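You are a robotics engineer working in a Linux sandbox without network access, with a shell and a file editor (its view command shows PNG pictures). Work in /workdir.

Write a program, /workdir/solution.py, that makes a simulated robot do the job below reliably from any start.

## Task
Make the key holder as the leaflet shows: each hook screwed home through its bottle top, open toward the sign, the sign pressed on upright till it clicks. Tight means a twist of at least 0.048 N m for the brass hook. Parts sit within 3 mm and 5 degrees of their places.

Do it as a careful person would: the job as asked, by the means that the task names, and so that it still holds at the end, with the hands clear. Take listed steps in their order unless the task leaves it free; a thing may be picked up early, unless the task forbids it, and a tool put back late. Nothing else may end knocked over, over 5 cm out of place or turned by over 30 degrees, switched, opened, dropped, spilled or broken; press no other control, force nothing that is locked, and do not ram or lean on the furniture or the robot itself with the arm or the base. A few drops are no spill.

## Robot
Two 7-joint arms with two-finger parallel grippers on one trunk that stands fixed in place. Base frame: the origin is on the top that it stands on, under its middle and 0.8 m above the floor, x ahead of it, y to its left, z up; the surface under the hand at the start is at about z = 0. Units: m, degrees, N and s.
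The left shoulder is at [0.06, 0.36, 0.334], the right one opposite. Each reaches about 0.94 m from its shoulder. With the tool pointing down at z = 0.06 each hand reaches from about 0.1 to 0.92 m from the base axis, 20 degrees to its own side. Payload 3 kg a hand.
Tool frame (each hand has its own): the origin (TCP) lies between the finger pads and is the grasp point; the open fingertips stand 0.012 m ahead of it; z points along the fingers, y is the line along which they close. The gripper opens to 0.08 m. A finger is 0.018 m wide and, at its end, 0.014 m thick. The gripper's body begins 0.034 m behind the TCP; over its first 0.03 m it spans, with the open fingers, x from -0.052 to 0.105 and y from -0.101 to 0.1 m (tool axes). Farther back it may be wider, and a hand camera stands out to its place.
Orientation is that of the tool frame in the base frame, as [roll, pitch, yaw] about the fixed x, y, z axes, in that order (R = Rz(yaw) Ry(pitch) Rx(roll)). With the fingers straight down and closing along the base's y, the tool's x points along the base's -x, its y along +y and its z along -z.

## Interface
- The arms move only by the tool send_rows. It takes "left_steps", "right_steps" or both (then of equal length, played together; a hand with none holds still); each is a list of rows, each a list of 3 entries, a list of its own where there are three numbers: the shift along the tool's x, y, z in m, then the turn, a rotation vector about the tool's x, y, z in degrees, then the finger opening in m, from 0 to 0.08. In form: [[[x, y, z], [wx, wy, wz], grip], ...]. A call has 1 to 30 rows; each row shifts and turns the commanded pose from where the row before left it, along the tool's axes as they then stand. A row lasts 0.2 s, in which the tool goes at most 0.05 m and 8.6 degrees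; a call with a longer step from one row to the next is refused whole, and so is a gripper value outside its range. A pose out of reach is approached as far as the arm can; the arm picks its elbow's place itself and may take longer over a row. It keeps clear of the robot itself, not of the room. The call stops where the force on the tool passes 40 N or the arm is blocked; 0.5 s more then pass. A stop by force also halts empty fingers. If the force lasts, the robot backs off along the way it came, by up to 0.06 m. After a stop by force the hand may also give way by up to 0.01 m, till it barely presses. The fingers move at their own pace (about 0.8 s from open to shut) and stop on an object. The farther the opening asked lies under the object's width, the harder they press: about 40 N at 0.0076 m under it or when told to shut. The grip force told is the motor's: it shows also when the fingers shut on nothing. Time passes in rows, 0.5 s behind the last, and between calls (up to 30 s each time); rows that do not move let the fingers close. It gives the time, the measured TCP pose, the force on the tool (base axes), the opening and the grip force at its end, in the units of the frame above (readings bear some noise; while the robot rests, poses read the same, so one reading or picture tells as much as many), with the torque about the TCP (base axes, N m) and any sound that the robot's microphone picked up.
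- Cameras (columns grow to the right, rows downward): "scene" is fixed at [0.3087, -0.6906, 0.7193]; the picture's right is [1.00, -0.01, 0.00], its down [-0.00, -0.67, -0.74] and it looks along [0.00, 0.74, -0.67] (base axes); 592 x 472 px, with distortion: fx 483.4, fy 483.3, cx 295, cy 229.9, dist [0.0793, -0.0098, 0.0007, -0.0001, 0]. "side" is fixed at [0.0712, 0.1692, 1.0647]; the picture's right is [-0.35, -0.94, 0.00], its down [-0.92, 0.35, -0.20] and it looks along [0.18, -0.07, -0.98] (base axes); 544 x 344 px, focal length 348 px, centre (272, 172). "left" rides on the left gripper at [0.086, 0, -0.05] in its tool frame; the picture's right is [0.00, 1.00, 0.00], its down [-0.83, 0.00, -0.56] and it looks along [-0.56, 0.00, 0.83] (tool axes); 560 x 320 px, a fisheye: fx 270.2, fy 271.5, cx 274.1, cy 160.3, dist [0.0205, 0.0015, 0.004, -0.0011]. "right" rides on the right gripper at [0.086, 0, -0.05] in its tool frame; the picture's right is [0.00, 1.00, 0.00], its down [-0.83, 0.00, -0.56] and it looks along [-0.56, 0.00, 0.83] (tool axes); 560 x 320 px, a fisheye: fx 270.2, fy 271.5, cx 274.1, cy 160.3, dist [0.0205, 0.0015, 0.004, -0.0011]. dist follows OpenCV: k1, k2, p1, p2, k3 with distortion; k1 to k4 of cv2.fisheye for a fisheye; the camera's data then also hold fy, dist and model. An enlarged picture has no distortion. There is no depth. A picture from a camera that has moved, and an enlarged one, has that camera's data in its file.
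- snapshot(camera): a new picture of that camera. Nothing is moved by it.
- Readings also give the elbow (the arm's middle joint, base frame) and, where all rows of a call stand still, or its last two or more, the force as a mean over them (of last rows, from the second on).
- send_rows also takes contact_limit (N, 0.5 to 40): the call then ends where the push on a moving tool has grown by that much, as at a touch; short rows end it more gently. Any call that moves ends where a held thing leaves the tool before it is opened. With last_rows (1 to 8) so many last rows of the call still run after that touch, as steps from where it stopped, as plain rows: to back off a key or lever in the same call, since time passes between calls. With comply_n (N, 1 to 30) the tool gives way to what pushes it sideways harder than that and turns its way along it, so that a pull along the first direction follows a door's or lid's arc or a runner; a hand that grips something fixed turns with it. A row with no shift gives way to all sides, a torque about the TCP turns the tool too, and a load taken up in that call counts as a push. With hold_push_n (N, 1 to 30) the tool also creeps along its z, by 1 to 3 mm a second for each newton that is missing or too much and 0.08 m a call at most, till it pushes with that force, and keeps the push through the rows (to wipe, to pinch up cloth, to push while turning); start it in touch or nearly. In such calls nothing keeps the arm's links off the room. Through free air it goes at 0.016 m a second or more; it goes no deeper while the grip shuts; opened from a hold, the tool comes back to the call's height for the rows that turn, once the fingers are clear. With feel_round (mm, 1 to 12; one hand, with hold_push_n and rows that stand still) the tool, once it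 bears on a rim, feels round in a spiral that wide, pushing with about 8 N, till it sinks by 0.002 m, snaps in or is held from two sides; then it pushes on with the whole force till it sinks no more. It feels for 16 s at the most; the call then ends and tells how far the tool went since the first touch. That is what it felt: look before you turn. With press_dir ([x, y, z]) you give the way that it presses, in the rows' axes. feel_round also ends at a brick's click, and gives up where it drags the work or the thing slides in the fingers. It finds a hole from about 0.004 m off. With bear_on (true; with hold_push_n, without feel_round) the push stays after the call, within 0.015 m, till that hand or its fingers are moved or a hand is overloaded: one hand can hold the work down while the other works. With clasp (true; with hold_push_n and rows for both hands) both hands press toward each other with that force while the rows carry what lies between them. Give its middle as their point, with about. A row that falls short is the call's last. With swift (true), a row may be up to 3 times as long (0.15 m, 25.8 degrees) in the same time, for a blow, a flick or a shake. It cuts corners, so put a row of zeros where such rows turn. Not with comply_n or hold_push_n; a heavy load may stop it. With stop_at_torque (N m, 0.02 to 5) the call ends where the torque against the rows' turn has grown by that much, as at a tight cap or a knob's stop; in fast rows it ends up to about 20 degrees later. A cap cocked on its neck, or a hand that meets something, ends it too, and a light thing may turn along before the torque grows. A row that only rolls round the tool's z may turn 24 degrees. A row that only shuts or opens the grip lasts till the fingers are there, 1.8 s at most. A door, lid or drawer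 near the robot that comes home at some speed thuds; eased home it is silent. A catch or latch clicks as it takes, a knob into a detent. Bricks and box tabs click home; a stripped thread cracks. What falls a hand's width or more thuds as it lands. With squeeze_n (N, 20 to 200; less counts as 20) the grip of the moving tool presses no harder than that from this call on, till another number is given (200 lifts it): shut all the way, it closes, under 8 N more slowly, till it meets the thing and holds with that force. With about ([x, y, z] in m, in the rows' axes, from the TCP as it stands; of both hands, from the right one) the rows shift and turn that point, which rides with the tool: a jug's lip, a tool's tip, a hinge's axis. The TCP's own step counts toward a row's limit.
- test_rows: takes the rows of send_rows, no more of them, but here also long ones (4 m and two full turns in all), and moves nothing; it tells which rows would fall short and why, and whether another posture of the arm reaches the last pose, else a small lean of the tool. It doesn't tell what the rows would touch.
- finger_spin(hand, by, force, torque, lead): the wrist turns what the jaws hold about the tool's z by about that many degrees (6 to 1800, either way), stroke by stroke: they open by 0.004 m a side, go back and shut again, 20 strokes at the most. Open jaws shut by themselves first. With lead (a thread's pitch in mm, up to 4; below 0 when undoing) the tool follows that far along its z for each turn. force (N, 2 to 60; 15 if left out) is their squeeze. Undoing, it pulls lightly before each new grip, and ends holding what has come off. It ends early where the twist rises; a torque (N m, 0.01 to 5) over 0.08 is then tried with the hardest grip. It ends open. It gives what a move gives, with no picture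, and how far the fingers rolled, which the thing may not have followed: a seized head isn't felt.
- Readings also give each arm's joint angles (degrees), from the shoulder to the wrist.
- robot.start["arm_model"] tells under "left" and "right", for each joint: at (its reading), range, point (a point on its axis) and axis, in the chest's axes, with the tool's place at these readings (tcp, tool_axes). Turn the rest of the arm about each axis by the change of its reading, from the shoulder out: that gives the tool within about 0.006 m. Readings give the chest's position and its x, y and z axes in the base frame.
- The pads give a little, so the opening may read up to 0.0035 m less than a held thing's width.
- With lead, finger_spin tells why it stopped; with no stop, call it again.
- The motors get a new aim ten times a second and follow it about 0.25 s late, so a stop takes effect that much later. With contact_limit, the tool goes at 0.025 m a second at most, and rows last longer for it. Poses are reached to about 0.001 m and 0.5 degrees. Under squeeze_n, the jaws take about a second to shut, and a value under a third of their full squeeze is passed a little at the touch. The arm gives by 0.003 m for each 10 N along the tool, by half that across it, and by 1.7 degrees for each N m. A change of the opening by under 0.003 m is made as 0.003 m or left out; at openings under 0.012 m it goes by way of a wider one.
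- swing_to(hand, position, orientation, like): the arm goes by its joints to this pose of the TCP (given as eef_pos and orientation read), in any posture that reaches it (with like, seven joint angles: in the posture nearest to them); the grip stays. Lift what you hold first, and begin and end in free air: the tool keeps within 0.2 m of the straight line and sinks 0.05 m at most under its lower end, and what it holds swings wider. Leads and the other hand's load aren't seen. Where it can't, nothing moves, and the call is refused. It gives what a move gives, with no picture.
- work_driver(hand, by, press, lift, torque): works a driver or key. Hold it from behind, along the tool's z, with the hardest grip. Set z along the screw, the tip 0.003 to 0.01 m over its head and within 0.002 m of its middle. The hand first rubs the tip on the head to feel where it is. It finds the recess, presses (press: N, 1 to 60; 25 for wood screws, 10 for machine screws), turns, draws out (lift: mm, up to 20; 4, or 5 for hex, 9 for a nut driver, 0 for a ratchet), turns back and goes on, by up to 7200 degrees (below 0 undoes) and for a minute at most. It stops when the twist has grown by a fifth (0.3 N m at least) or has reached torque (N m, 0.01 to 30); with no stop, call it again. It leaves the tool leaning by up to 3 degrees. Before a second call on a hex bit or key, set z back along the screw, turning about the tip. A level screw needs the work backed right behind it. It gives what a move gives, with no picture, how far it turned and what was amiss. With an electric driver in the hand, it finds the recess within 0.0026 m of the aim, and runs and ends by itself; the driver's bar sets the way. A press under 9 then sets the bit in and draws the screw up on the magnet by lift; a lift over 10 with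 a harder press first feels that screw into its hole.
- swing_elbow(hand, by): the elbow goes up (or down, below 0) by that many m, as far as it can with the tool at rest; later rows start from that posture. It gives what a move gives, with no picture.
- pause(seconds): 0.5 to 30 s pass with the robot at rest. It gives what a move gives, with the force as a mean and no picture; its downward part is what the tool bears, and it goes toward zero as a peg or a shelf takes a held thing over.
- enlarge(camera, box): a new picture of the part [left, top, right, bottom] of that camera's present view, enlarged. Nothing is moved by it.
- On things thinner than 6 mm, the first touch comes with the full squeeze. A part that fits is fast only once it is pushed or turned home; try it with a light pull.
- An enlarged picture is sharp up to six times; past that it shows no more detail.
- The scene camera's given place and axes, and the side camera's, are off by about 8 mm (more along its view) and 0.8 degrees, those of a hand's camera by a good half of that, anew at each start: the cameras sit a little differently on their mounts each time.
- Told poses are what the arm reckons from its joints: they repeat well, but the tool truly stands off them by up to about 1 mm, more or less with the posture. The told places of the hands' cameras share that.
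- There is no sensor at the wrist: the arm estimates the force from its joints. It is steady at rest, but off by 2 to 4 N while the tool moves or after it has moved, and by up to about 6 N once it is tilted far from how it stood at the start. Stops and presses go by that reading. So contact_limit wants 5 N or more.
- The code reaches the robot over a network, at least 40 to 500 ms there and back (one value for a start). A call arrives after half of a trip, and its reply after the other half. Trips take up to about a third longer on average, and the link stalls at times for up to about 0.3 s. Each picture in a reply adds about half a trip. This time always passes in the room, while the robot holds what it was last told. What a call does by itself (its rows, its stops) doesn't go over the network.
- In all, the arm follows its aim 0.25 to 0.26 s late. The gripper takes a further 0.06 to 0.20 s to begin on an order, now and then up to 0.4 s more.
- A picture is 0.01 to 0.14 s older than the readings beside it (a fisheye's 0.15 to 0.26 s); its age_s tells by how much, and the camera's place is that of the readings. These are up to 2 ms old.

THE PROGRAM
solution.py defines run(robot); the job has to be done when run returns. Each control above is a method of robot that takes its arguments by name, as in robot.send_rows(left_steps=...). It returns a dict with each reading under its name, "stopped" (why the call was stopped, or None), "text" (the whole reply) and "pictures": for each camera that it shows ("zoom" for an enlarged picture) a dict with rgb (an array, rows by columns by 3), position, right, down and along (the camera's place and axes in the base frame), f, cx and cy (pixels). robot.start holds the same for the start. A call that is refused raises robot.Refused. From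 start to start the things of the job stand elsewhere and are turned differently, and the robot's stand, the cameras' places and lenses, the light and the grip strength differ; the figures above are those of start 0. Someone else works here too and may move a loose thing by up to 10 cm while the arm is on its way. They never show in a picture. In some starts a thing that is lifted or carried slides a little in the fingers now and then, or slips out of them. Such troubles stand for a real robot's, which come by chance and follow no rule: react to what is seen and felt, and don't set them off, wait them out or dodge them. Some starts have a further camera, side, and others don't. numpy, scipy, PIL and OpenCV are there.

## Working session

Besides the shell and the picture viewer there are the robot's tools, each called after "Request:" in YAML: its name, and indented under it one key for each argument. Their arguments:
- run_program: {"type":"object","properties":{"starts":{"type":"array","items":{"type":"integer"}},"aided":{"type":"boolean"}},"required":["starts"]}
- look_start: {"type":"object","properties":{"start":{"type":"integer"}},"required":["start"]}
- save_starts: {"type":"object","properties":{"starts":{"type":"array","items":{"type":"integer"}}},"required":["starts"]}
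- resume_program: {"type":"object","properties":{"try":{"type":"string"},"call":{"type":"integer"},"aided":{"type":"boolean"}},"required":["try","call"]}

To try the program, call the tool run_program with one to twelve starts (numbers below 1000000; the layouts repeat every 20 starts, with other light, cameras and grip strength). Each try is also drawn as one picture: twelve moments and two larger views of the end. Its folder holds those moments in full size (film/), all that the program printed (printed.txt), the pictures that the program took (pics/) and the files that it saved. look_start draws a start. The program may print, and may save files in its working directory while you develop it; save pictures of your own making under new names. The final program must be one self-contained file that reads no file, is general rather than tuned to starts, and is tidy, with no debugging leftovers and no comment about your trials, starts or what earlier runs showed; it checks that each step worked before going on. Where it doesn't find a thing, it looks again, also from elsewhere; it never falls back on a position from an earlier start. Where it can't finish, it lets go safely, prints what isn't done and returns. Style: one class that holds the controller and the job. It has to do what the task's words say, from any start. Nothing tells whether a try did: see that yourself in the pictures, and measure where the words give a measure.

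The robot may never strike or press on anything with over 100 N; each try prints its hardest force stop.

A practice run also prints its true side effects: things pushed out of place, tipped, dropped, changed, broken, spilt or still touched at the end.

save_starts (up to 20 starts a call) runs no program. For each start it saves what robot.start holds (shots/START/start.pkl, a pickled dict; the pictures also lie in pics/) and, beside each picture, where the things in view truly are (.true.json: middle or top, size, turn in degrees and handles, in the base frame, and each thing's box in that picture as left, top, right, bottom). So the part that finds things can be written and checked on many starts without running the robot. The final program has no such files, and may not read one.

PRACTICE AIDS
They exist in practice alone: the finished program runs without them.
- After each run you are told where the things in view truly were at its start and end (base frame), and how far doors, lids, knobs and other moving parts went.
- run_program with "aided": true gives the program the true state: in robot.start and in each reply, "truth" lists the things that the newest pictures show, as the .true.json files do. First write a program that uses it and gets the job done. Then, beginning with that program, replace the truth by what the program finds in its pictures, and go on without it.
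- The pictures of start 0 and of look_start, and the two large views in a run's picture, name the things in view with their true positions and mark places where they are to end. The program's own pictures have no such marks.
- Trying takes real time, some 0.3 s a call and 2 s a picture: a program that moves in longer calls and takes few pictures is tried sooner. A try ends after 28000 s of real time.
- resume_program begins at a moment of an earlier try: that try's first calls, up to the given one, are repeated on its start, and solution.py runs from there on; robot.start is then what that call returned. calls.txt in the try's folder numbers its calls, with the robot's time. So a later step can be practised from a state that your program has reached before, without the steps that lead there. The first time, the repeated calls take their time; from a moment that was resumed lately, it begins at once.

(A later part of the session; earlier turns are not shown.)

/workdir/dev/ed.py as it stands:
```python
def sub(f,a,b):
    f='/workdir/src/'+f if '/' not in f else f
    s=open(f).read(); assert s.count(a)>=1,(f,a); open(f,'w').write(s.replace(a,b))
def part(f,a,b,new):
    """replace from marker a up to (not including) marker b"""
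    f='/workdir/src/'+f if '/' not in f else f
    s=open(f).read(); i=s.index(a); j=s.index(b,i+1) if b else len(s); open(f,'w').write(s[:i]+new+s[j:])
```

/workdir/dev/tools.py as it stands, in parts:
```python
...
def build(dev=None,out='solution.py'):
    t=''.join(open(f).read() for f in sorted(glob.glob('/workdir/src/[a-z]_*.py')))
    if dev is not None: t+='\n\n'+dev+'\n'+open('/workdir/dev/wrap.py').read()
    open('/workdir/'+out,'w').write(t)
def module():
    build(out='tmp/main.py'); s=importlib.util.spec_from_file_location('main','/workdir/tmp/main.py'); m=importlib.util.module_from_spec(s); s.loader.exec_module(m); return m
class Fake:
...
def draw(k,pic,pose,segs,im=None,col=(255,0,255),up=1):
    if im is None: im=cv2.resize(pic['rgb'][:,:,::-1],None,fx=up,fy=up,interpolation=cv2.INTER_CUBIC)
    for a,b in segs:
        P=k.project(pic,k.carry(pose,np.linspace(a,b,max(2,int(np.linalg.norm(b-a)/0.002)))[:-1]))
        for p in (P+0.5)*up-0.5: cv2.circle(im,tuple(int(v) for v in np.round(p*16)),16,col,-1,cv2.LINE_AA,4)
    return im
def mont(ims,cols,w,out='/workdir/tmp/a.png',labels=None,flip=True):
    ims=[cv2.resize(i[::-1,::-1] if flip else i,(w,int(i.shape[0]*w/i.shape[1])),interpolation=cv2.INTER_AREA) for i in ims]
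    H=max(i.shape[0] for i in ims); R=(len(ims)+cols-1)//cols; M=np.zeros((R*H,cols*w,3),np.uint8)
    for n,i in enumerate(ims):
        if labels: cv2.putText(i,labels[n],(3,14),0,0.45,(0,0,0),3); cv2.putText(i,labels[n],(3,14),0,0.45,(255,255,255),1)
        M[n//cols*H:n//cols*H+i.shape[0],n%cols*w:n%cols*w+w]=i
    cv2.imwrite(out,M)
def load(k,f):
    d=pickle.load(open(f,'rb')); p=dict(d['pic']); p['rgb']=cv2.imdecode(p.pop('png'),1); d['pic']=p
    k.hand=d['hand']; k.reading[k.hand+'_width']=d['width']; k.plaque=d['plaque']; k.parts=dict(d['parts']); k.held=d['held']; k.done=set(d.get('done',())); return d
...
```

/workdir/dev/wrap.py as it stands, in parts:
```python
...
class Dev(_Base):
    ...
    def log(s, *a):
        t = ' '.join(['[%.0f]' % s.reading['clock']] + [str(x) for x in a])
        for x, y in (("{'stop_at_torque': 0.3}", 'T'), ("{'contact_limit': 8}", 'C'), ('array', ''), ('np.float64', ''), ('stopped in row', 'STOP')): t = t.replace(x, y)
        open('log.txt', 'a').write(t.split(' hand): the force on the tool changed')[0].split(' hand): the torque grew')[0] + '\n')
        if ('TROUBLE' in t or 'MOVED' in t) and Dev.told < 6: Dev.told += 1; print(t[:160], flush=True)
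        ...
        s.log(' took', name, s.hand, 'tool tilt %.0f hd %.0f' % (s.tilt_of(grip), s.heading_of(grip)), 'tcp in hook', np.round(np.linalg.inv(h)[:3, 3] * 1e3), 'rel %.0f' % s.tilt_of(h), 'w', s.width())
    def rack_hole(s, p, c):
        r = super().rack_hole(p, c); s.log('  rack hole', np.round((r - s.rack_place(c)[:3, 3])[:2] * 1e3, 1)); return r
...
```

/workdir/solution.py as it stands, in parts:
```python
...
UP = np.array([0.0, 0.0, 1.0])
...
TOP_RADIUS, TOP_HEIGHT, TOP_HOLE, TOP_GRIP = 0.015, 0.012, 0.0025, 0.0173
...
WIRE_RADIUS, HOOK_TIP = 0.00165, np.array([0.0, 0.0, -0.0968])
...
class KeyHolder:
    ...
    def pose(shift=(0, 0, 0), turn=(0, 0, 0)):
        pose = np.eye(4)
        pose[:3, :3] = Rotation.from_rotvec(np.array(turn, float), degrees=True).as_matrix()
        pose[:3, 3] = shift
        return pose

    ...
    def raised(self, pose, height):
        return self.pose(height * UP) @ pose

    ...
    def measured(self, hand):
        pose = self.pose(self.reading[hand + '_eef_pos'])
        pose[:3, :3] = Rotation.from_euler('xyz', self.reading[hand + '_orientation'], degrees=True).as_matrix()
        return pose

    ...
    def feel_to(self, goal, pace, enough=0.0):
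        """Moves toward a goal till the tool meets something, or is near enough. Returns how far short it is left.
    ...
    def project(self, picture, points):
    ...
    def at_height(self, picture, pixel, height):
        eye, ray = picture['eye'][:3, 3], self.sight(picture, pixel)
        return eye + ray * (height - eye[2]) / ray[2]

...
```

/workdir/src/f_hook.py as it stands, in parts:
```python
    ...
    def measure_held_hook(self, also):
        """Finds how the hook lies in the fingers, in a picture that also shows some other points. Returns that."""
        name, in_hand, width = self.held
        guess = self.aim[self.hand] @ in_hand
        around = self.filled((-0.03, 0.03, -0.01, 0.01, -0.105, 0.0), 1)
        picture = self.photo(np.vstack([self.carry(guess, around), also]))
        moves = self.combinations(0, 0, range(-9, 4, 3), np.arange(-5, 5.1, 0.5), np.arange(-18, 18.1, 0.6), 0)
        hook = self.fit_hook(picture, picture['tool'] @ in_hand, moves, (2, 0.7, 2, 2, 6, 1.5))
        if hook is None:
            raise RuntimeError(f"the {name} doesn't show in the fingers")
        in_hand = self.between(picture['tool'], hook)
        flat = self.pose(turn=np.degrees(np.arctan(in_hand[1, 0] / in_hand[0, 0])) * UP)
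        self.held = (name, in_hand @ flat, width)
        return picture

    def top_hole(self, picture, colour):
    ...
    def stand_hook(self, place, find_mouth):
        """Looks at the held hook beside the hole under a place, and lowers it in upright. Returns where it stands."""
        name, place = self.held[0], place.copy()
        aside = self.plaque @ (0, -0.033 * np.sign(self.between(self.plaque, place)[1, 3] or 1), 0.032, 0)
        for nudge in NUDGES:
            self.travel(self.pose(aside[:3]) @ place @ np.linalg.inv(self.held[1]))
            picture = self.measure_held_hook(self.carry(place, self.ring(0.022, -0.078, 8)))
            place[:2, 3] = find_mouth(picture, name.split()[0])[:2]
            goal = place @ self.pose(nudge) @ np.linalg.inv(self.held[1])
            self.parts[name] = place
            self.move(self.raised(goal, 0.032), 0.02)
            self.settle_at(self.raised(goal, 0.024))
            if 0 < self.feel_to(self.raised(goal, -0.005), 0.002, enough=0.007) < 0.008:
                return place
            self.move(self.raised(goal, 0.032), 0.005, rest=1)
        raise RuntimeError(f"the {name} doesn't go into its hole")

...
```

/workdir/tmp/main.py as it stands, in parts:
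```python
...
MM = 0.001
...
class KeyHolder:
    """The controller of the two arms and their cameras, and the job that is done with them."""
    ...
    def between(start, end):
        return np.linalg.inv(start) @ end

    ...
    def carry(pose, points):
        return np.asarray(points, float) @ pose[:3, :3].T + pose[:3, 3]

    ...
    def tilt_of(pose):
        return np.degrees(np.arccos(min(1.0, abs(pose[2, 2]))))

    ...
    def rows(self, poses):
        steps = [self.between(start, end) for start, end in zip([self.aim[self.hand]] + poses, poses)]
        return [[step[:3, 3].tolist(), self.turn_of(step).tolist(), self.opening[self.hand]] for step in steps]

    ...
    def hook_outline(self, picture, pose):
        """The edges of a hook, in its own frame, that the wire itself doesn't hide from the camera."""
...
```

```bash
cd /workdir && for s in 154 158; do echo "=== $s"; grep -n "cal \|pegs" runs/052_start$s/log.txt; awk '/== fix_hook/{p=1} p' runs/052_start$s/log.txt | grep -v " T at " | cut -c1-230; done
```

```text
=== 154
8:[23] cal left [ 2.8 -0.1  4.2] [-0.1   0.13 -0.06] plaque [295.2   9.6   0.1] -0.06
9:[46] cal right [ 2.3 -3.9 -1.2] [ 0.27 -0.   -0.38] plaque [294.8  10.1  -0.5] 0.03
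68:[231]  #42 pegs (([-0.7,  0.1,  0.2]), (-90.06))
[257] == fix_hook red hook call 183
[263]  #45 hook  (([ 0.8, -0.7,  0.2]), ([0.4, 0.9, 0.1]), 'tip', ([423.9, 160.2,  10.9]), 'yaw 0.1') share 0.27 ([0.425, 0.16, 0.061], -90.0, 0)
[268]     r 5 C at [424.8 159.5 105.4] off [-0.7  0.  -0.2] F [-1.5, 1.0, 0.5] w 0.02 Tz 0.0 hd 0.1 
[269]    shut w 0.003
[269]  took red hook right tool tilt 0 hd 0 tcp in hook [-1.  0. -2.] rel 0 w 0.003
[274]  #46 hook held (([ 0.2, -0.5,  0.8]), ([0.2, 1. , 0.4]), 'tip', ([270.9, 126.6,  47.6]), 'yaw 0.5') share 0.54 ([0.272, 0.127, 0.097], -90.0, 0)
[274]  #47 top red held [272.2 159.5  28.4] tilt 0.9 err [-0.8 -0.5 -0.6] ttilt 0 share 0.77 slid [-0.3 -0.6 -0.1]
[282]     r 15 C at [272.2 160.3 110.5] off [0.8 0.2 6.1] F [-0.8, 1.7, 1.4] w 0.003 Tz 0.06 hd 0.1 STOP 15 (right
[408]  #48 hook  (([0.3, 1.1, 0.1]), ([ 0.4, -0.3, -0. ]), 'tip', ([272.9, 161.3,  12.8]), 'yaw 0.0') share 0.35 ([0.272, 0.16, 0.063], -90.0, 0)
[408] == -> True
[408] == fix_hook orange hook call 243
[413]  #49 hook  (([ 0.6, -0.7,  0.4]), ([0.4, 0.9, 0.1]), 'tip', ([423.8,  85.1,  11.1]), 'yaw 0.1') share 0.25 ([0.425, 0.085, 0.061], -90.0, 0)
[419]     r 5 C at [425.2  84.8 105.9] off [-0.2  0.3  0.1] F [-0.1, 2.7, 0.6] w 0.019 Tz 0.0 hd 0.2 
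[420]    shut w 0.0034
[420]  took orange hook right tool tilt 0 hd 0 tcp in hook [-0.  0. -2.] rel 0 w 0.0034
[424]  #50 hook held (([ 0.5, -0.3,  1.2]), ([0.1, 0.8, 0.6]), 'tip', ([271.5,  52.8,  49.2]), 'yaw 0.7') share 0.57 ([0.272, 0.053, 0.098], -90.0, 0)
[424]  #51 top orange held [271.1  84.4  28.5] tilt 0.6 err [-0.9 -0.6 -0.5] ttilt 0 share 0.77 slid [-1.6 -0.7  0.1]
[432]     r 15 C at [272.7  84.6 111.3] off [ 2.2 -0.4  6.8] F [2.2, -0.2, -0.7] w 0.0032 Tz -0.05 hd 0.1 STOP 15 (right
[433]     r 4 C at [272.7  84.5 111.3] off [ 2.2 -0.5  6.8] F [2.3, 0.7, 0.1] w 0.0032 Tz 0.0 hd 0.1 STOP 3 (right
[564]  #52 hook  (([1.2, 0.3, 0.2]), ([ 0.2, -0.1, -0.1]), 'tip', ([272.3,  85. ,  12.9]), 'yaw -0.0') share 0.33 ([0.272, 0.084, 0.063], -90.0, 0)
[564] == -> True
[564] == fix_hook yellow hook call 302
[569]  #53 hook  (([ 0.3, -0.8,  0.4]), ([0.5, 0.9, 0.1]), 'tip', ([423.5,  10.2,  11.1]), 'yaw 0.2') share 0.24 ([0.425, 0.01, 0.061], -90.0, 0)
[575]     r 5 C at [425.1   8.9 105.8] off [ 0.1 -0.5 -0.1] F [-0.6, 0.1, 0.5] w 0.019 Tz -0.05 hd 0.0 
[576]    shut w 0.0034
[576]  took yellow hook right tool tilt 0 hd 0 tcp in hook [ 0. -1. -2.] rel 0 w 0.0034
[580]  #54 hook held (([ 0.6, -1.2,  0.5]), ([0.7, 0.8, 0.5]), 'tip', ([271.8,  43. ,  48.5]), 'yaw 0.7') share 0.41 ([0.273, 0.043, 0.098], -90.0, 1)
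[580]  #55 top yellow held [271.4   8.5  28.6] tilt 0.6 err [-0.6 -0.5 -0.4] ttilt 0 share 0.80 slid [-1.3 -1.5  0.1]
[589]     r 15 C at [272.3   8.8 111.5] off [ 1.4 -0.3  6.7] F [1.4, 0.6, -1.0] w 0.0034 Tz 0.1 hd 0.0 STOP 15 (right
[712]  #56 hook  (([ 0.6,  1.3, -0. ]), ([-0. ,  0.3, -0.1]), 'tip', ([271.5,   9.7,  12.6]), 'yaw -0.1') share 0.35 ([0.272, 0.009, 0.063], -90.0, 0)
[712] == -> True
[712] == fix_hook green hook call 357
[716]  #57 hook  (([ 0.1, -1. ,  0.3]), ([0.4, 0.9, 0. ]), 'tip', ([423.4, -65.1,  11. ]), 'yaw 0.1') share 0.30 ([0.425, -0.065, 0.061], -90.0, 0)
[722]     r 5 C at [425.6 -65.9 105.3] off [ 0.7 -0.1 -0.5] F [-1.2, 1.6, -0.1] w 0.0197 Tz 0.0 hd 0.2 
[723]    shut w 0.0032
[723]  took green hook right tool tilt 0 hd 0 tcp in hook [ 1. -0. -2.] rel 0 w 0.0032
[727]  #58 hook held (([ 0.5, -1. ,  1. ]), ([0.6, 0.7, 0.9]), 'tip', ([272.3, -31.7,  48.5]), 'yaw 1.0') share 0.49 ([0.273, -0.031, 0.097], -90.0, 0)
[727]  #59 top green held [271.7 -66.9  28.4] tilt 0.8 err [-0.3 -0.9 -0.6] ttilt 0 share 0.84 slid [-1.1 -2.  -0. ]
[735]     r 15 C at [272.8 -65.9 110.8] off [1.1 0.3 6.7] F [-0.9, 1.4, 1.1] w 0.0032 Tz -0.13 hd -0.1 STOP 14 (right
[863]  #60 hook  (([0.4, 1.4, 0.1]), ([ 0.3, -0.2, -0.3]), 'tip', ([272.3, -65.2,  12.8]), 'yaw -0.3') share 0.35 ([0.272, -0.066, 0.063], -90.0, 0)
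[863] == -> True
[863] == fix_hook blue hook call 415
[873]  #61 hook  (([ 1. , -1.2,  0.9]), ([-0.1,  0.1,  0.2]), 'tip', ([ 425.7, -141.2,   11.5]), 'yaw 0.3') share 0.21 ([0.425, -0.14, 0.061], -90.0, 0)
[877]     l 5 C at [ 426.4 -140.7  106.4] off [0.5 0.4 0.1] F [-1.5, -0.8, 1.7] w 0.0198 Tz 0.02 hd -179.6 
[878]    shut w 0.0032
[878]  took blue hook left tool tilt 0 hd -180 tcp in hook [ 1.  0. -2.] rel 0 w 0.0032
[882]  #62 hook held (([ 1. , -0.2, -1.3]), ([ 0.4, -0.4, -0.1]), 'tip', ([ 274.5, -105.6,   45.6]), 'yaw 0.1') share 0.51 ([0.272, -0.106, 0.097], -90.0, 0)
[882]  #63 top blue held [ 272.8 -141.7   28.5] tilt 1.1 err [ 0.8 -0.7 -0.5] ttilt 0 share 0.75 slid [-0.2 -1.8  0.1]
[890]     l 15 C at [ 272.2 -142.   117.2] off [-0.2 -0.8 10.3] F [0.0, 0.4, 1.2] w 0.0032 Tz -0.04 hd 179.8 STOP 13 (left
[891]     l 6 C at [ 272.6 -142.2  117.1] off [ 0.2 -1.  10.2] F [-0.6, 0.4, 0.9] w 0.0032 Tz -0.01 hd 179.8 STOP 4 (left
[895]  #64 hook held (([ 0.2, -0. , -0.7]), ([-0.1,  0.3, -0.3]), 'tip', ([ 272. , -107.9,   46.9]), 'yaw -0.1') share 0.51 ([0.27, -0.108, 0.099], -90.0, 1)
[895]  #65 top blue held [ 271.9 -141.6   28.5] tilt 0.9 err [ 0.9 -0.6 -0.5] ttilt 0 share 0.73 slid [-1.  -1.7  0.1]
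[903]     l 15 C at [ 272.2 -142.6  117.1] off [ 0.9 -1.5  9.5] F [-2.8, 0.8, 0.1] w 0.0032 Tz 0.05 hd 179.9 STOP 14 (left
[904]     l 5 C at [ 271.9 -142.2  117. ] off [ 0.6 -1.1  9.4] F [-2.2, 1.3, 0.1] w 0.0032 Tz 0.12 hd 179.9 STOP 3 (left
[908]  #66 hook held (([ 0.5, -0. , -0.2]), ([ 0.4,  0.1, -0.2]), 'tip', ([ 272.4, -107.1,   47.6]), 'yaw -0.3') share 0.81 ([0.269, -0.107, 0.1], -90.0, 0)
[908]  #67 top blue held [ 271.8 -141.6   28.5] tilt 0.9 err [ 0.8 -0.6 -0.5] ttilt 0 share 0.73 slid [-1.1 -1.7  0.1]
[915]     l 15 C at [ 272.4 -142.   116.7] off [ 0.2 -0.9  8.9] F [-0.5, -0.4, 1.1] w 0.0032 Tz -0.04 hd 179.9 STOP 14 (left
[916]     l 5 C at [ 272.6 -141.6  116.7] off [ 0.4 -0.5  8.9] F [-0.2, -0.6, 1.3] w 0.0032 Tz 0.15 hd 179.9 STOP 4 (left
[920]  #68 hook held (([0.4, 0. , 0.1]), ([ 0.3,  0.5, -0.2]), 'tip', ([ 270.6, -107.7,   47.7]), 'yaw -0.3') share 0.84 ([0.268, -0.108, 0.1], -90.0, 1)
[920]  #69 top blue held [ 272.1 -141.5   28.5] tilt 0.8 err [ 1.1 -0.5 -0.5] ttilt 0 share 0.73 slid [-0.8 -1.6  0.1]
[926]     l 15 C at [ 269.1 -141.6  128.8] off [-0.1 -0.6 21.1] F [-2.0, -1.7, 1.6] w 0.0032 Tz 0.07 hd 180.0 STOP 7 (left
[927]     l 11 C at [ 269.3 -141.9  128.8] off [ 0.1 -0.9 21.1] F [-1.8, -1.6, 1.2] w 0.0032 Tz 0.06 hd 180.0 STOP 4 (left
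[930]  #70 hook held (([-0.3,  0.4,  0.1]), ([ 0.5,  0.4, -0.1]), 'tip', ([ 270.9, -107.3,   47.6]), 'yaw -0.1') share 0.85 ([0.268, -0.108, 0.1], -90.0, 1)
[930]  #71 top blue held [ 271.9 -141.    28.6] tilt 0.9 err [ 0.9 -0.  -0.4] ttilt 0 share 0.75 slid [-1.  -1.1  0.1]
[937]     l 15 C at [ 271.3 -140.1  128.7] off [ 0.6 -0.6 21.1] F [-0.4, -0.8, 1.6] w 0.0032 Tz 0.05 hd -180.0 STOP 7 (left
[938]     l 11 C at [ 271.  -139.2  128.5] off [ 0.3  0.3 20.9] F [-1.2, -1.0, 1.5] w 0.0032 Tz 0.02 hd 180.0 STOP 4 (left
[941]  #72 hook held (([-0.4, -0. , -0.3]), ([0.5, 0.4, 0.2]), 'tip', ([ 271. , -106.9,   47.4]), 'yaw 0.2') share 0.86 ([0.268, -0.107, 0.1], -90.0, 1)
[941]  #73 top blue held [ 272.  -141.3   28.5] tilt 1.0 err [ 1.  -0.3 -0.5] ttilt 0 share 0.73 slid [-0.9 -1.4  0. ]
[949]     l 15 C at [ 271.6 -142.8  116.8] off [ 0.4 -0.   8.9] F [-3.2, -0.6, 2.2] w 0.0032 Tz 0.09 hd -179.6 STOP 14 (left
[950]     l 5 C at [ 272.  -142.6  116.8] off [0.8 0.2 8.9] F [-2.7, -0.6, 2.0] w 0.0032 Tz -0.03 hd -179.6 STOP 4 (left
[954]  #74 hook held (([0.4, 0.1, 0.3]), ([1. , 0.1, 0. ]), 'tip', ([ 272.2, -105.9,   48.3]), 'yaw -0.1') share 0.84 ([0.269, -0.107, 0.101], -91.0, 2)
[954]  #75 top blue held [ 272.2 -141.4   28.6] tilt 1.0 err [ 1.2 -0.4 -0.4] ttilt 0 share 0.75 slid [-0.7 -1.4  0.1]
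[962]     l 15 C at [ 274.2 -141.4  110.9] off [ 0.2 -0.   3.3] F [-2.0, -0.1, 1.2] w 0.0032 Tz -0.04 hd -179.6 STOP 15 (left
[1085]  #76 hook  (([-0.9, -0.4,  0.4]), ([-0.2,  0.5, -0.9]), 'tip', ([ 270.6, -142.2,   13.1]), 'yaw -0.9') share 0.22 ([0.272, -0.141, 0.063], -90.0, 0)
[1085] == -> True
[1085] == park call 519
[1092] == -> True
=== 158
8:[27] cal left [4.8 1.2 4.2] [0.28 0.23 0.37] plaque [295.7  60.1  -0.1] -0.19
9:[53] cal right [11.1  0.9  2.4] [ 0.59 -0.03 -0.27] plaque [295.4  60.3  -0.3] 0.23
87:[366]  #46 pegs (([-0.3,  0.5,  0.4]), (-89.8))
[397] == fix_hook red hook call 230
[404]  #49 hook  (([ 0.2, -0.7,  0.3]), ([0.4, 0.6, 0.1]), 'tip', ([424. , 210.9,  11.2]), 'yaw 0.3') share 0.28 ([0.425, 0.21, 0.061], -90.0, 0)
[410]     r 5 C at [424.8 210.  105.7] off [-0.2 -0.2 -0.3] F [1.7, 1.3, 1.6] w 0.02 Tz 0.05 hd 0.6 
[411]    shut w 0.0033
[411]  took red hook right tool tilt 0 hd 0 tcp in hook [-0. -0. -2.] rel 0 w 0.0033
[416]  #50 hook held (([-0.5, -0.4,  0.1]), ([0.1, 0.4, 1.1]), 'tip', ([271.7, 176.6,  47.8]), 'yaw 1.3') share 0.64 ([0.273, 0.177, 0.098], -89.0, 0)
[416]  #51 top red held [272.2 210.3  28.6] tilt 1.1 err [-0.8  0.3 -0.4] ttilt 0 share 0.80 slid [-0.5 -0.  -0.1]
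[426]     r 15 C at [272.  210.4 111.3] off [-0.5 -0.2  5.7] F [0.7, 0.7, 1.0] w 0.0033 Tz 0.18 hd 0.2 STOP 15 (right
[563]  #52 hook  (([1.5, 0.8, 0.5]), ([ 0.2, -0.3, -0.2]), 'tip', ([274.2, 211.4,  13.4]), 'yaw 0.0') share 0.27 ([0.273, 0.21, 0.063], -90.0, 0)
[563] == -> True
[563] == fix_hook orange hook call 289
[568]  #53 hook  (([ 0. , -0.8,  0.3]), ([ 0.4,  0.6, -0. ]), 'tip', ([424.1, 135.6,  11.2]), 'yaw 0.2') share 0.30 ([0.425, 0.135, 0.061], -90.0, 0)
[575]     r 5 C at [424.7 134.8 105.9] off [-0.5 -0.2 -0.1] F [2.0, -1.1, 0.5] w 0.0191 Tz 0.08 hd 0.1 
[576]    shut w 0.0033
[576]  took orange hook right tool tilt 0 hd 0 tcp in hook [-1. -0. -2.] rel 0 w 0.0033
[581]  #54 hook held (([-0.4, -0.4, -0.1]), ([0.4, 0.7, 0.9]), 'tip', ([272. , 102.3,  47.1]), 'yaw 1.1') share 0.65 ([0.273, 0.102, 0.097], -90.0, 0)
[581]  #55 top orange held [272.7 135.5  28.6] tilt 0.9 err [-0.3  0.5 -0.4] ttilt 0 share 0.80 slid [-0.4  0.2 -0. ]
[590]     r 15 C at [272.9 135.7 111.4] off [ 0.4 -0.   5.8] F [0.4, 1.2, 1.7] w 0.0033 Tz 0.1 hd 0.1 STOP 15 (right
[728]  #56 hook  (([1.5, 0.6, 0.5]), ([ 0. , -0.1, -0.2]), 'tip', ([274.3, 136.2,  13.4]), 'yaw -0.0') share 0.32 ([0.274, 0.135, 0.063], -90.0, 0)
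[728] == -> True
[728] == fix_hook yellow hook call 345
[733]  #57 hook  (([-0.2, -0.9,  0.4]), ([0.4, 0.6, 0. ]), 'tip', ([424.2,  60.7,  11.3]), 'yaw 0.3') share 0.31 ([0.425, 0.06, 0.061], -90.0, 0)
[740]     r 5 C at [424.8  60.2 105.9] off [-0.5  0.2 -0.1] F [1.2, 0.0, 0.9] w 0.0196 Tz 0.05 hd 0.2 
[741]    shut w 0.0033
[741]  took yellow hook right tool tilt 0 hd 0 tcp in hook [-1.  0. -2.] rel 0 w 0.0033
[746]  #58 hook held (([-0.6, -0.2,  0.2]), ([0.2, 0.6, 0.8]), 'tip', ([271.9,  27.2,  47.3]), 'yaw 1.1') share 0.62 ([0.273, 0.027, 0.097], -90.0, 0)
[746]  #59 top yellow held [273.2  60.1  28.7] tilt 0.7 err [ 0.2  0.1 -0.3] ttilt 0 share 0.80 slid [-0.1 -0.2  0. ]
[754]     r 15 C at [273.5  60.4 116.8] off [ 0.3 -0.3 11.5] F [1.0, -0.7, 1.9] w 0.0031 Tz -0.07 hd 0.2 STOP 12 (right
[756]     r 6 C at [273.1  60.9 116.3] off [-0.1  0.2 11. ] F [1.9, -0.1, 0.9] w 0.0031 Tz 0.02 hd 0.2 STOP 4 (right
[760]  #60 hook held (([0.7, 0.4, 0.9]), ([-0.5,  0.4,  0.4]), 'tip', ([273.6,  26.7,  49.3]), 'yaw 0.7') share 0.59 ([0.274, 0.027, 0.098], -90.0, 1)
[760]  #61 top yellow held [273.1  60.3  28.7] tilt 0.8 err [-0.9  0.3 -0.3] ttilt 0 share 0.82 slid [-0.2 -0.   0.1]
[768]     r 15 C at [272.7  61.1 116.4] off [ 0.3  0.7 12. ] F [2.4, 0.8, 1.9] w 0.0031 Tz 0.01 hd -0.1 STOP 12 (right
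[770]     r 7 C at [273.   60.2 110.8] off [ 0.6 -0.2  6.4] F [0.5, -0.4, 2.1] w 0.0031 Tz -0.04 hd 0.2 STOP 6 (right
[910]  #62 hook  (([0.6, 0.7, 0.5]), ([-0.1,  0.2, -0.3]), 'tip', ([273.3,  60.8,  13.4]), 'yaw -0.1') share 0.31 ([0.273, 0.06, 0.063], -90.0, 0)
[910] == -> True
[910] == fix_hook green hook call 410
[915]  #63 hook  (([-0.5, -0.6,  0.2]), ([ 0.4,  0.7, -0. ]), 'tip', ([424.1, -14.1,  11.1]), 'yaw 0.2') share 0.30 ([0.425, -0.015, 0.061], -90.0, 0)
[922]     r 5 C at [425.7 -15.4 105.9] off [ 0.5 -0.6 -0. ] F [-0.5, -0.3, 2.0] w 0.0191 Tz -0.09 hd 0.1 
[923]    shut w 0.0033
[923]  took green hook right tool tilt 0 hd 0 tcp in hook [ 0. -1. -2.] rel 0 w 0.0033
[928]  #64 hook held (([-1.1, -0.9,  0.2]), ([0.3, 0.2, 1.1]), 'tip', ([272.6,  17.9,  48. ]), 'yaw 1.2') share 0.50 ([0.274, 0.018, 0.098], -90.0, 0)
[928]  #65 top green held [272.7 -15.6  28.7] tilt 0.9 err [-0.3  0.4 -0.3] ttilt 0 share 0.84 slid [-1.  -0.8 -0. ]
[936]     r 15 C at [273.7 -15.6 111.4] off [-0.3 -0.3  5.8] F [1.2, -0.6, 2.2] w 0.0033 Tz -0.15 hd 0.3 STOP 14 (right
[1074]  #66 hook  (([0.4, 1.3, 0.5]), ([ 0.1, -0.2,  0.2]), 'tip', ([273.4, -14.1,  13.3]), 'yaw 0.4') share 0.31 ([0.273, -0.015, 0.063], -90.0, 0)
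[1074] == -> True
[1074] == fix_hook blue hook call 467
[1079]  #67 hook  (([-0.9, -0.7,  0.4]), ([0.4, 0.6, 0.1]), 'tip', ([424.1, -89.2,  11.3]), 'yaw 0.3') share 0.25 ([0.425, -0.09, 0.061], -90.0, 0)
[1086]     r 5 C at [424.9 -89.7 106.3] off [-0.3  0.2  0.3] F [1.5, 0.5, 2.3] w 0.0198 Tz 0.08 hd 0.1 
[1087]    shut w 0.0033
[1087]  took blue hook right tool tilt 0 hd 0 tcp in hook [-0.  0. -2.] rel 1 w 0.0033
[1092]  #68 hook held (([0.4, 0.2, 0.9]), ([0.3, 0.6, 0.6]), 'tip', ([273.5, -55.9,  49.4]), 'yaw 0.8') share 0.59 ([0.274, -0.056, 0.099], -90.0, 0)
[1092]  #69 top blue held [272.4 -89.6  28.6] tilt 1.0 err [ 0.4  0.4 -0.4] ttilt 0 share 0.84 slid [-1.5  0.2 -0. ]
[1100]     r 15 C at [272.9 -89.8 111.3] off [ 1.3 -0.1  6.2] F [1.0, -0.1, 3.1] w 0.0033 Tz -0.08 hd 0.2 STOP 14 (right
[1240]  #70 hook  (([0.2, 1.1, 0.6]), ([ 0.1, -0.2,  0. ]), 'tip', ([272.9, -88.3,  13.4]), 'yaw 0.3') share 0.34 ([0.272, -0.089, 0.063], -90.0, 0)
[1240] == -> True
[1240] == park call 525
[1245] == -> True
```

```bash
cd /workdir && ls runs | tail -5; cat > tmp/t30.py <<'E'
import sys; sys.path.insert(0,'/workdir/dev')
import tools,glob,pickle,numpy as np,re,os
m=tools.module(); np.set_printoptions(suppress=True,precision=1,linewidth=200); MM=1e-3
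k=m.KeyHolder(tools.Fake()); rows={}
for f in sorted(glob.glob('runs/*/d*_hook.pkl')):
    d=pickle.load(open(f,'rb'))
    if not d['held'] or d['res'] is None or not d.get('truth'): continue
    r=d['res']; tool=d['pic']['tool']; ih=k.between(tool,r)
    if k.tilt_of(ih)>10: continue
    c=k.carry(r,(0,0,-0.047))
    T=sorted([t for t in d['truth'] if 'hook' in t['name'] and 'centre' in t],key=lambda t:np.linalg.norm(t['centre']-c))
    if not T or np.linalg.norm(T[0]['centre']-c)>0.01: continue
    e=(c-T[0]['centre'])/MM; side=1 if ih[0,0]>0 else -1
    rows.setdefault((d['hand'],side),[]).append((f.split('/')[1],*e,*(ih[:3,3]/MM),*(k.carry(ih,m.HOOK_TIP)/MM)))
for key,R in rows.items():
    A=np.array([r[1:] for r in R]); print(key,len(R),len({r[0] for r in R}),'\n mean',A.mean(0),'\n std ',A.std(0))
E
python3 tmp/t30.py
echo; for f in runs/*/log.txt; do n=$(awk '/== fix_hook/{p=1} p' $f | grep -c MOVED); h=$(grep -c "took .* hook" $f); [ $h -gt 0 ] && echo "$f took=$h moved=$n"; done | awk '{print}' | column -c 200 | tail -40
```

```text
051_start158
051_start159
052_start113
052_start154
052_start158
('right', 1) 27 9 
 mean [-0.7 -0.3  0.3 -0.   0.3 -2.5 -1.  -0.1 94.3] 
 std  [0.4 0.6 0.8 0.6 0.5 0.6 0.6 0.5 0.6]
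('left', -1) 22 8 
 mean [ 1.1  0.5 -0.8  0.1  0.3  0.1 -0.4  0.8 96.9] 
 std  [1.4 0.7 1.3 1.  0.5 7.5 0.9 1.3 7.5]
('left', 1) 2 2 
 mean [ 0.7  0.1 -0.1  0.4  0.4 -2.2  1.3 -1.7 94.6] 
 std  [0.1 0.1 0.4 0.6 0.3 0.5 0.5 1.1 0.5]
('right', -1) 2 1 
 mean [ 0.7  1.   0.3 -0.4  0.9 -2.9 -2.6  1.6 93.8] 
 std  [0.1 0.1 0.2 0.5 0.2 0.8 2.3 1.7 0.9]
bash: column: command not found
```

```bash
cd /workdir && for f in runs/*/log.txt; do n=$(awk '/== fix_hook/{p=1} p' $f | grep -c MOVED); h=$(grep -c "took .* hook" $f); [ $h -gt 0 ] && echo -n "$(echo $f | cut -d/ -f2) took=$h moved=$n; "; done; echo
cat > tmp/t31.py <<'E'
import sys; sys.path.insert(0,'/workdir/dev')
import tools,glob,pickle,numpy as np,cv2
m=tools.module(); np.set_printoptions(suppress=True,precision=1,linewidth=200); MM=1e-3
k=m.KeyHolder(tools.Fake()); ims=[]
for f in sys.argv[1:]:
    d=tools.load(k,f); p=d['pic']; r=d['res']; print(f,d['hand'],p['rgb'].shape,k.between(p['tool'],r)[:3,3]/MM,k.carry(k.between(p['tool'],r),m.HOOK_TIP)/MM)
    ims.append(tools.draw(k,p,r,k.hook_outline(p,r),up=2))
tools.mont(ims,len(ims),800)
E
python3 tmp/t31.py runs/052_start154/d066_hook.pkl runs/052_start154/d058_hook.pkl
```

```text
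027_start40 took=4 moved=0; 028_start40 took=12 moved=0; 029_start40 took=1 moved=0; 031_start40 took=6 moved=0; 032_start40 took=3 moved=0; 052_start113 took=5 moved=6; 052_start154 took=5 moved=0; 052_start158 took=5 moved=0; 
runs/052_start154/d066_hook.pkl left (560, 560, 3) [-1.2 -0.5  0.4] [-1.5  0.8 97.2]
runs/052_start154/d058_hook.pkl right (560, 560, 3) [-0.1  0.8 -3.4] [-1.3 -0.7 93.4]
```

View /workdir/tmp/a.png

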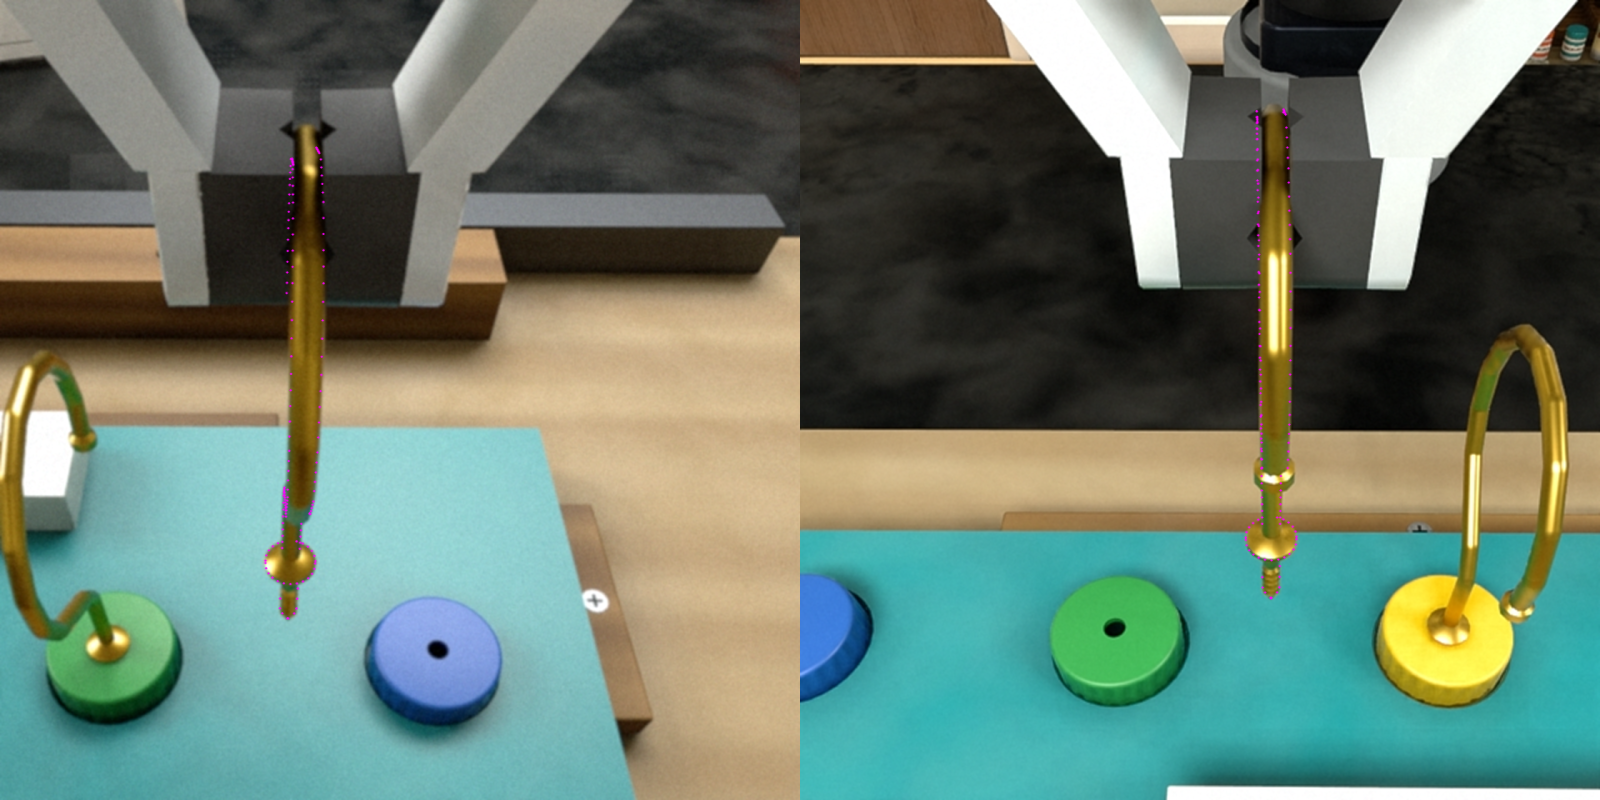

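```bash
cd /workdir && python3 - <<'E'
import sys; sys.path.insert(0,'dev')
from ed import sub
f='src/f_hook.py'
sub(f,"""        in_hand = self.between(picture['tool'], hook)
        flat = self.pose(turn=np.degrees(np.arctan(in_hand[1, 0] / in_hand[0, 0])) * UP)
        self.held = (name, in_hand @ flat, width)
        return picture
""","""        # Seen edge-on, a hook's distance shows poorly: unless it has plainly slid, its tip stands as low as before.
        tip, before = self.carry(hook, HOOK_TIP), self.carry(picture['tool'] @ in_hand, HOOK_TIP)
        shift = self.at_height(picture, self.project(picture, tip), before[2]) - tip
        in_hand = self.between(picture['tool'], self.pose(shift * (np.linalg.norm(shift) < 0.005)) @ hook)
        flat = self.pose(turn=np.degrees(np.arctan(in_hand[1, 0] / in_hand[0, 0])) * UP)
        self.held = (name, in_hand @ flat, width)
        return picture

    def gauge_hook(self, levels):
        \"\"\"Notes how far the held hook stands out of the hand, now that its tip bears on one of these heights.\"\"\"
        name, in_hand, width = self.held
        tool = self.measured(self.hand)
        rise = min(np.subtract(levels, self.carry(tool @ in_hand, HOOK_TIP)[2]), key=abs)
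        if abs(rise) < 0.005:
            self.held = (name, self.between(tool, self.raised(tool @ in_hand, rise)), width)
""")
sub(f,"""            place[:2, 3] = find_mouth(picture, name.split()[0])[:2]
""","""            mouth = find_mouth(picture, name.split()[0])
            place[:2, 3] = mouth[:2]
""")
sub(f,"""            if 0 < self.feel_to(self.raised(goal, -0.005), 0.002, enough=0.007) < 0.008:
                return place
""","""            short = self.feel_to(self.raised(goal, -0.005), 0.002, enough=0.007)
            if 0 < short < 0.008:
                place[:2, 3] = self.carry(self.measured(self.hand), self.held[1][:3, 3] * (1, 0, 1))[:2]
                return place
            self.gauge_hook((mouth[2], mouth[2] - TOP_HEIGHT))
""")
sub('dev/wrap.py',"""    def rack_hole(s""","""    def measure_held_hook(s, also):
        b = s.held[1]; p = super().measure_held_hook(also)
        s.log('  in hand: was', np.round(s.carry(b, HOOK_TIP) * 1e3, 1), 'now', np.round(s.carry(s.held[1], HOOK_TIP) * 1e3, 1), 'loop', np.round(s.held[1][:3, 3] * 1e3, 1)); return p
    def gauge_hook(s, levels):
        b = s.held[1]; super().gauge_hook(levels); s.log('  MISS gauged', np.round(s.carry(b, HOOK_TIP)[2] * 1e3, 1), '->', np.round(s.carry(s.held[1], HOOK_TIP)[2] * 1e3, 1))
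    def rack_hole(s""")
E
python3 dev/tools.py "VERBOSE=0; HOOKS=list(TOPS)" && python3 -c "import ast;ast.parse(open('solution.py').read())"
```

```text
(no output)
```

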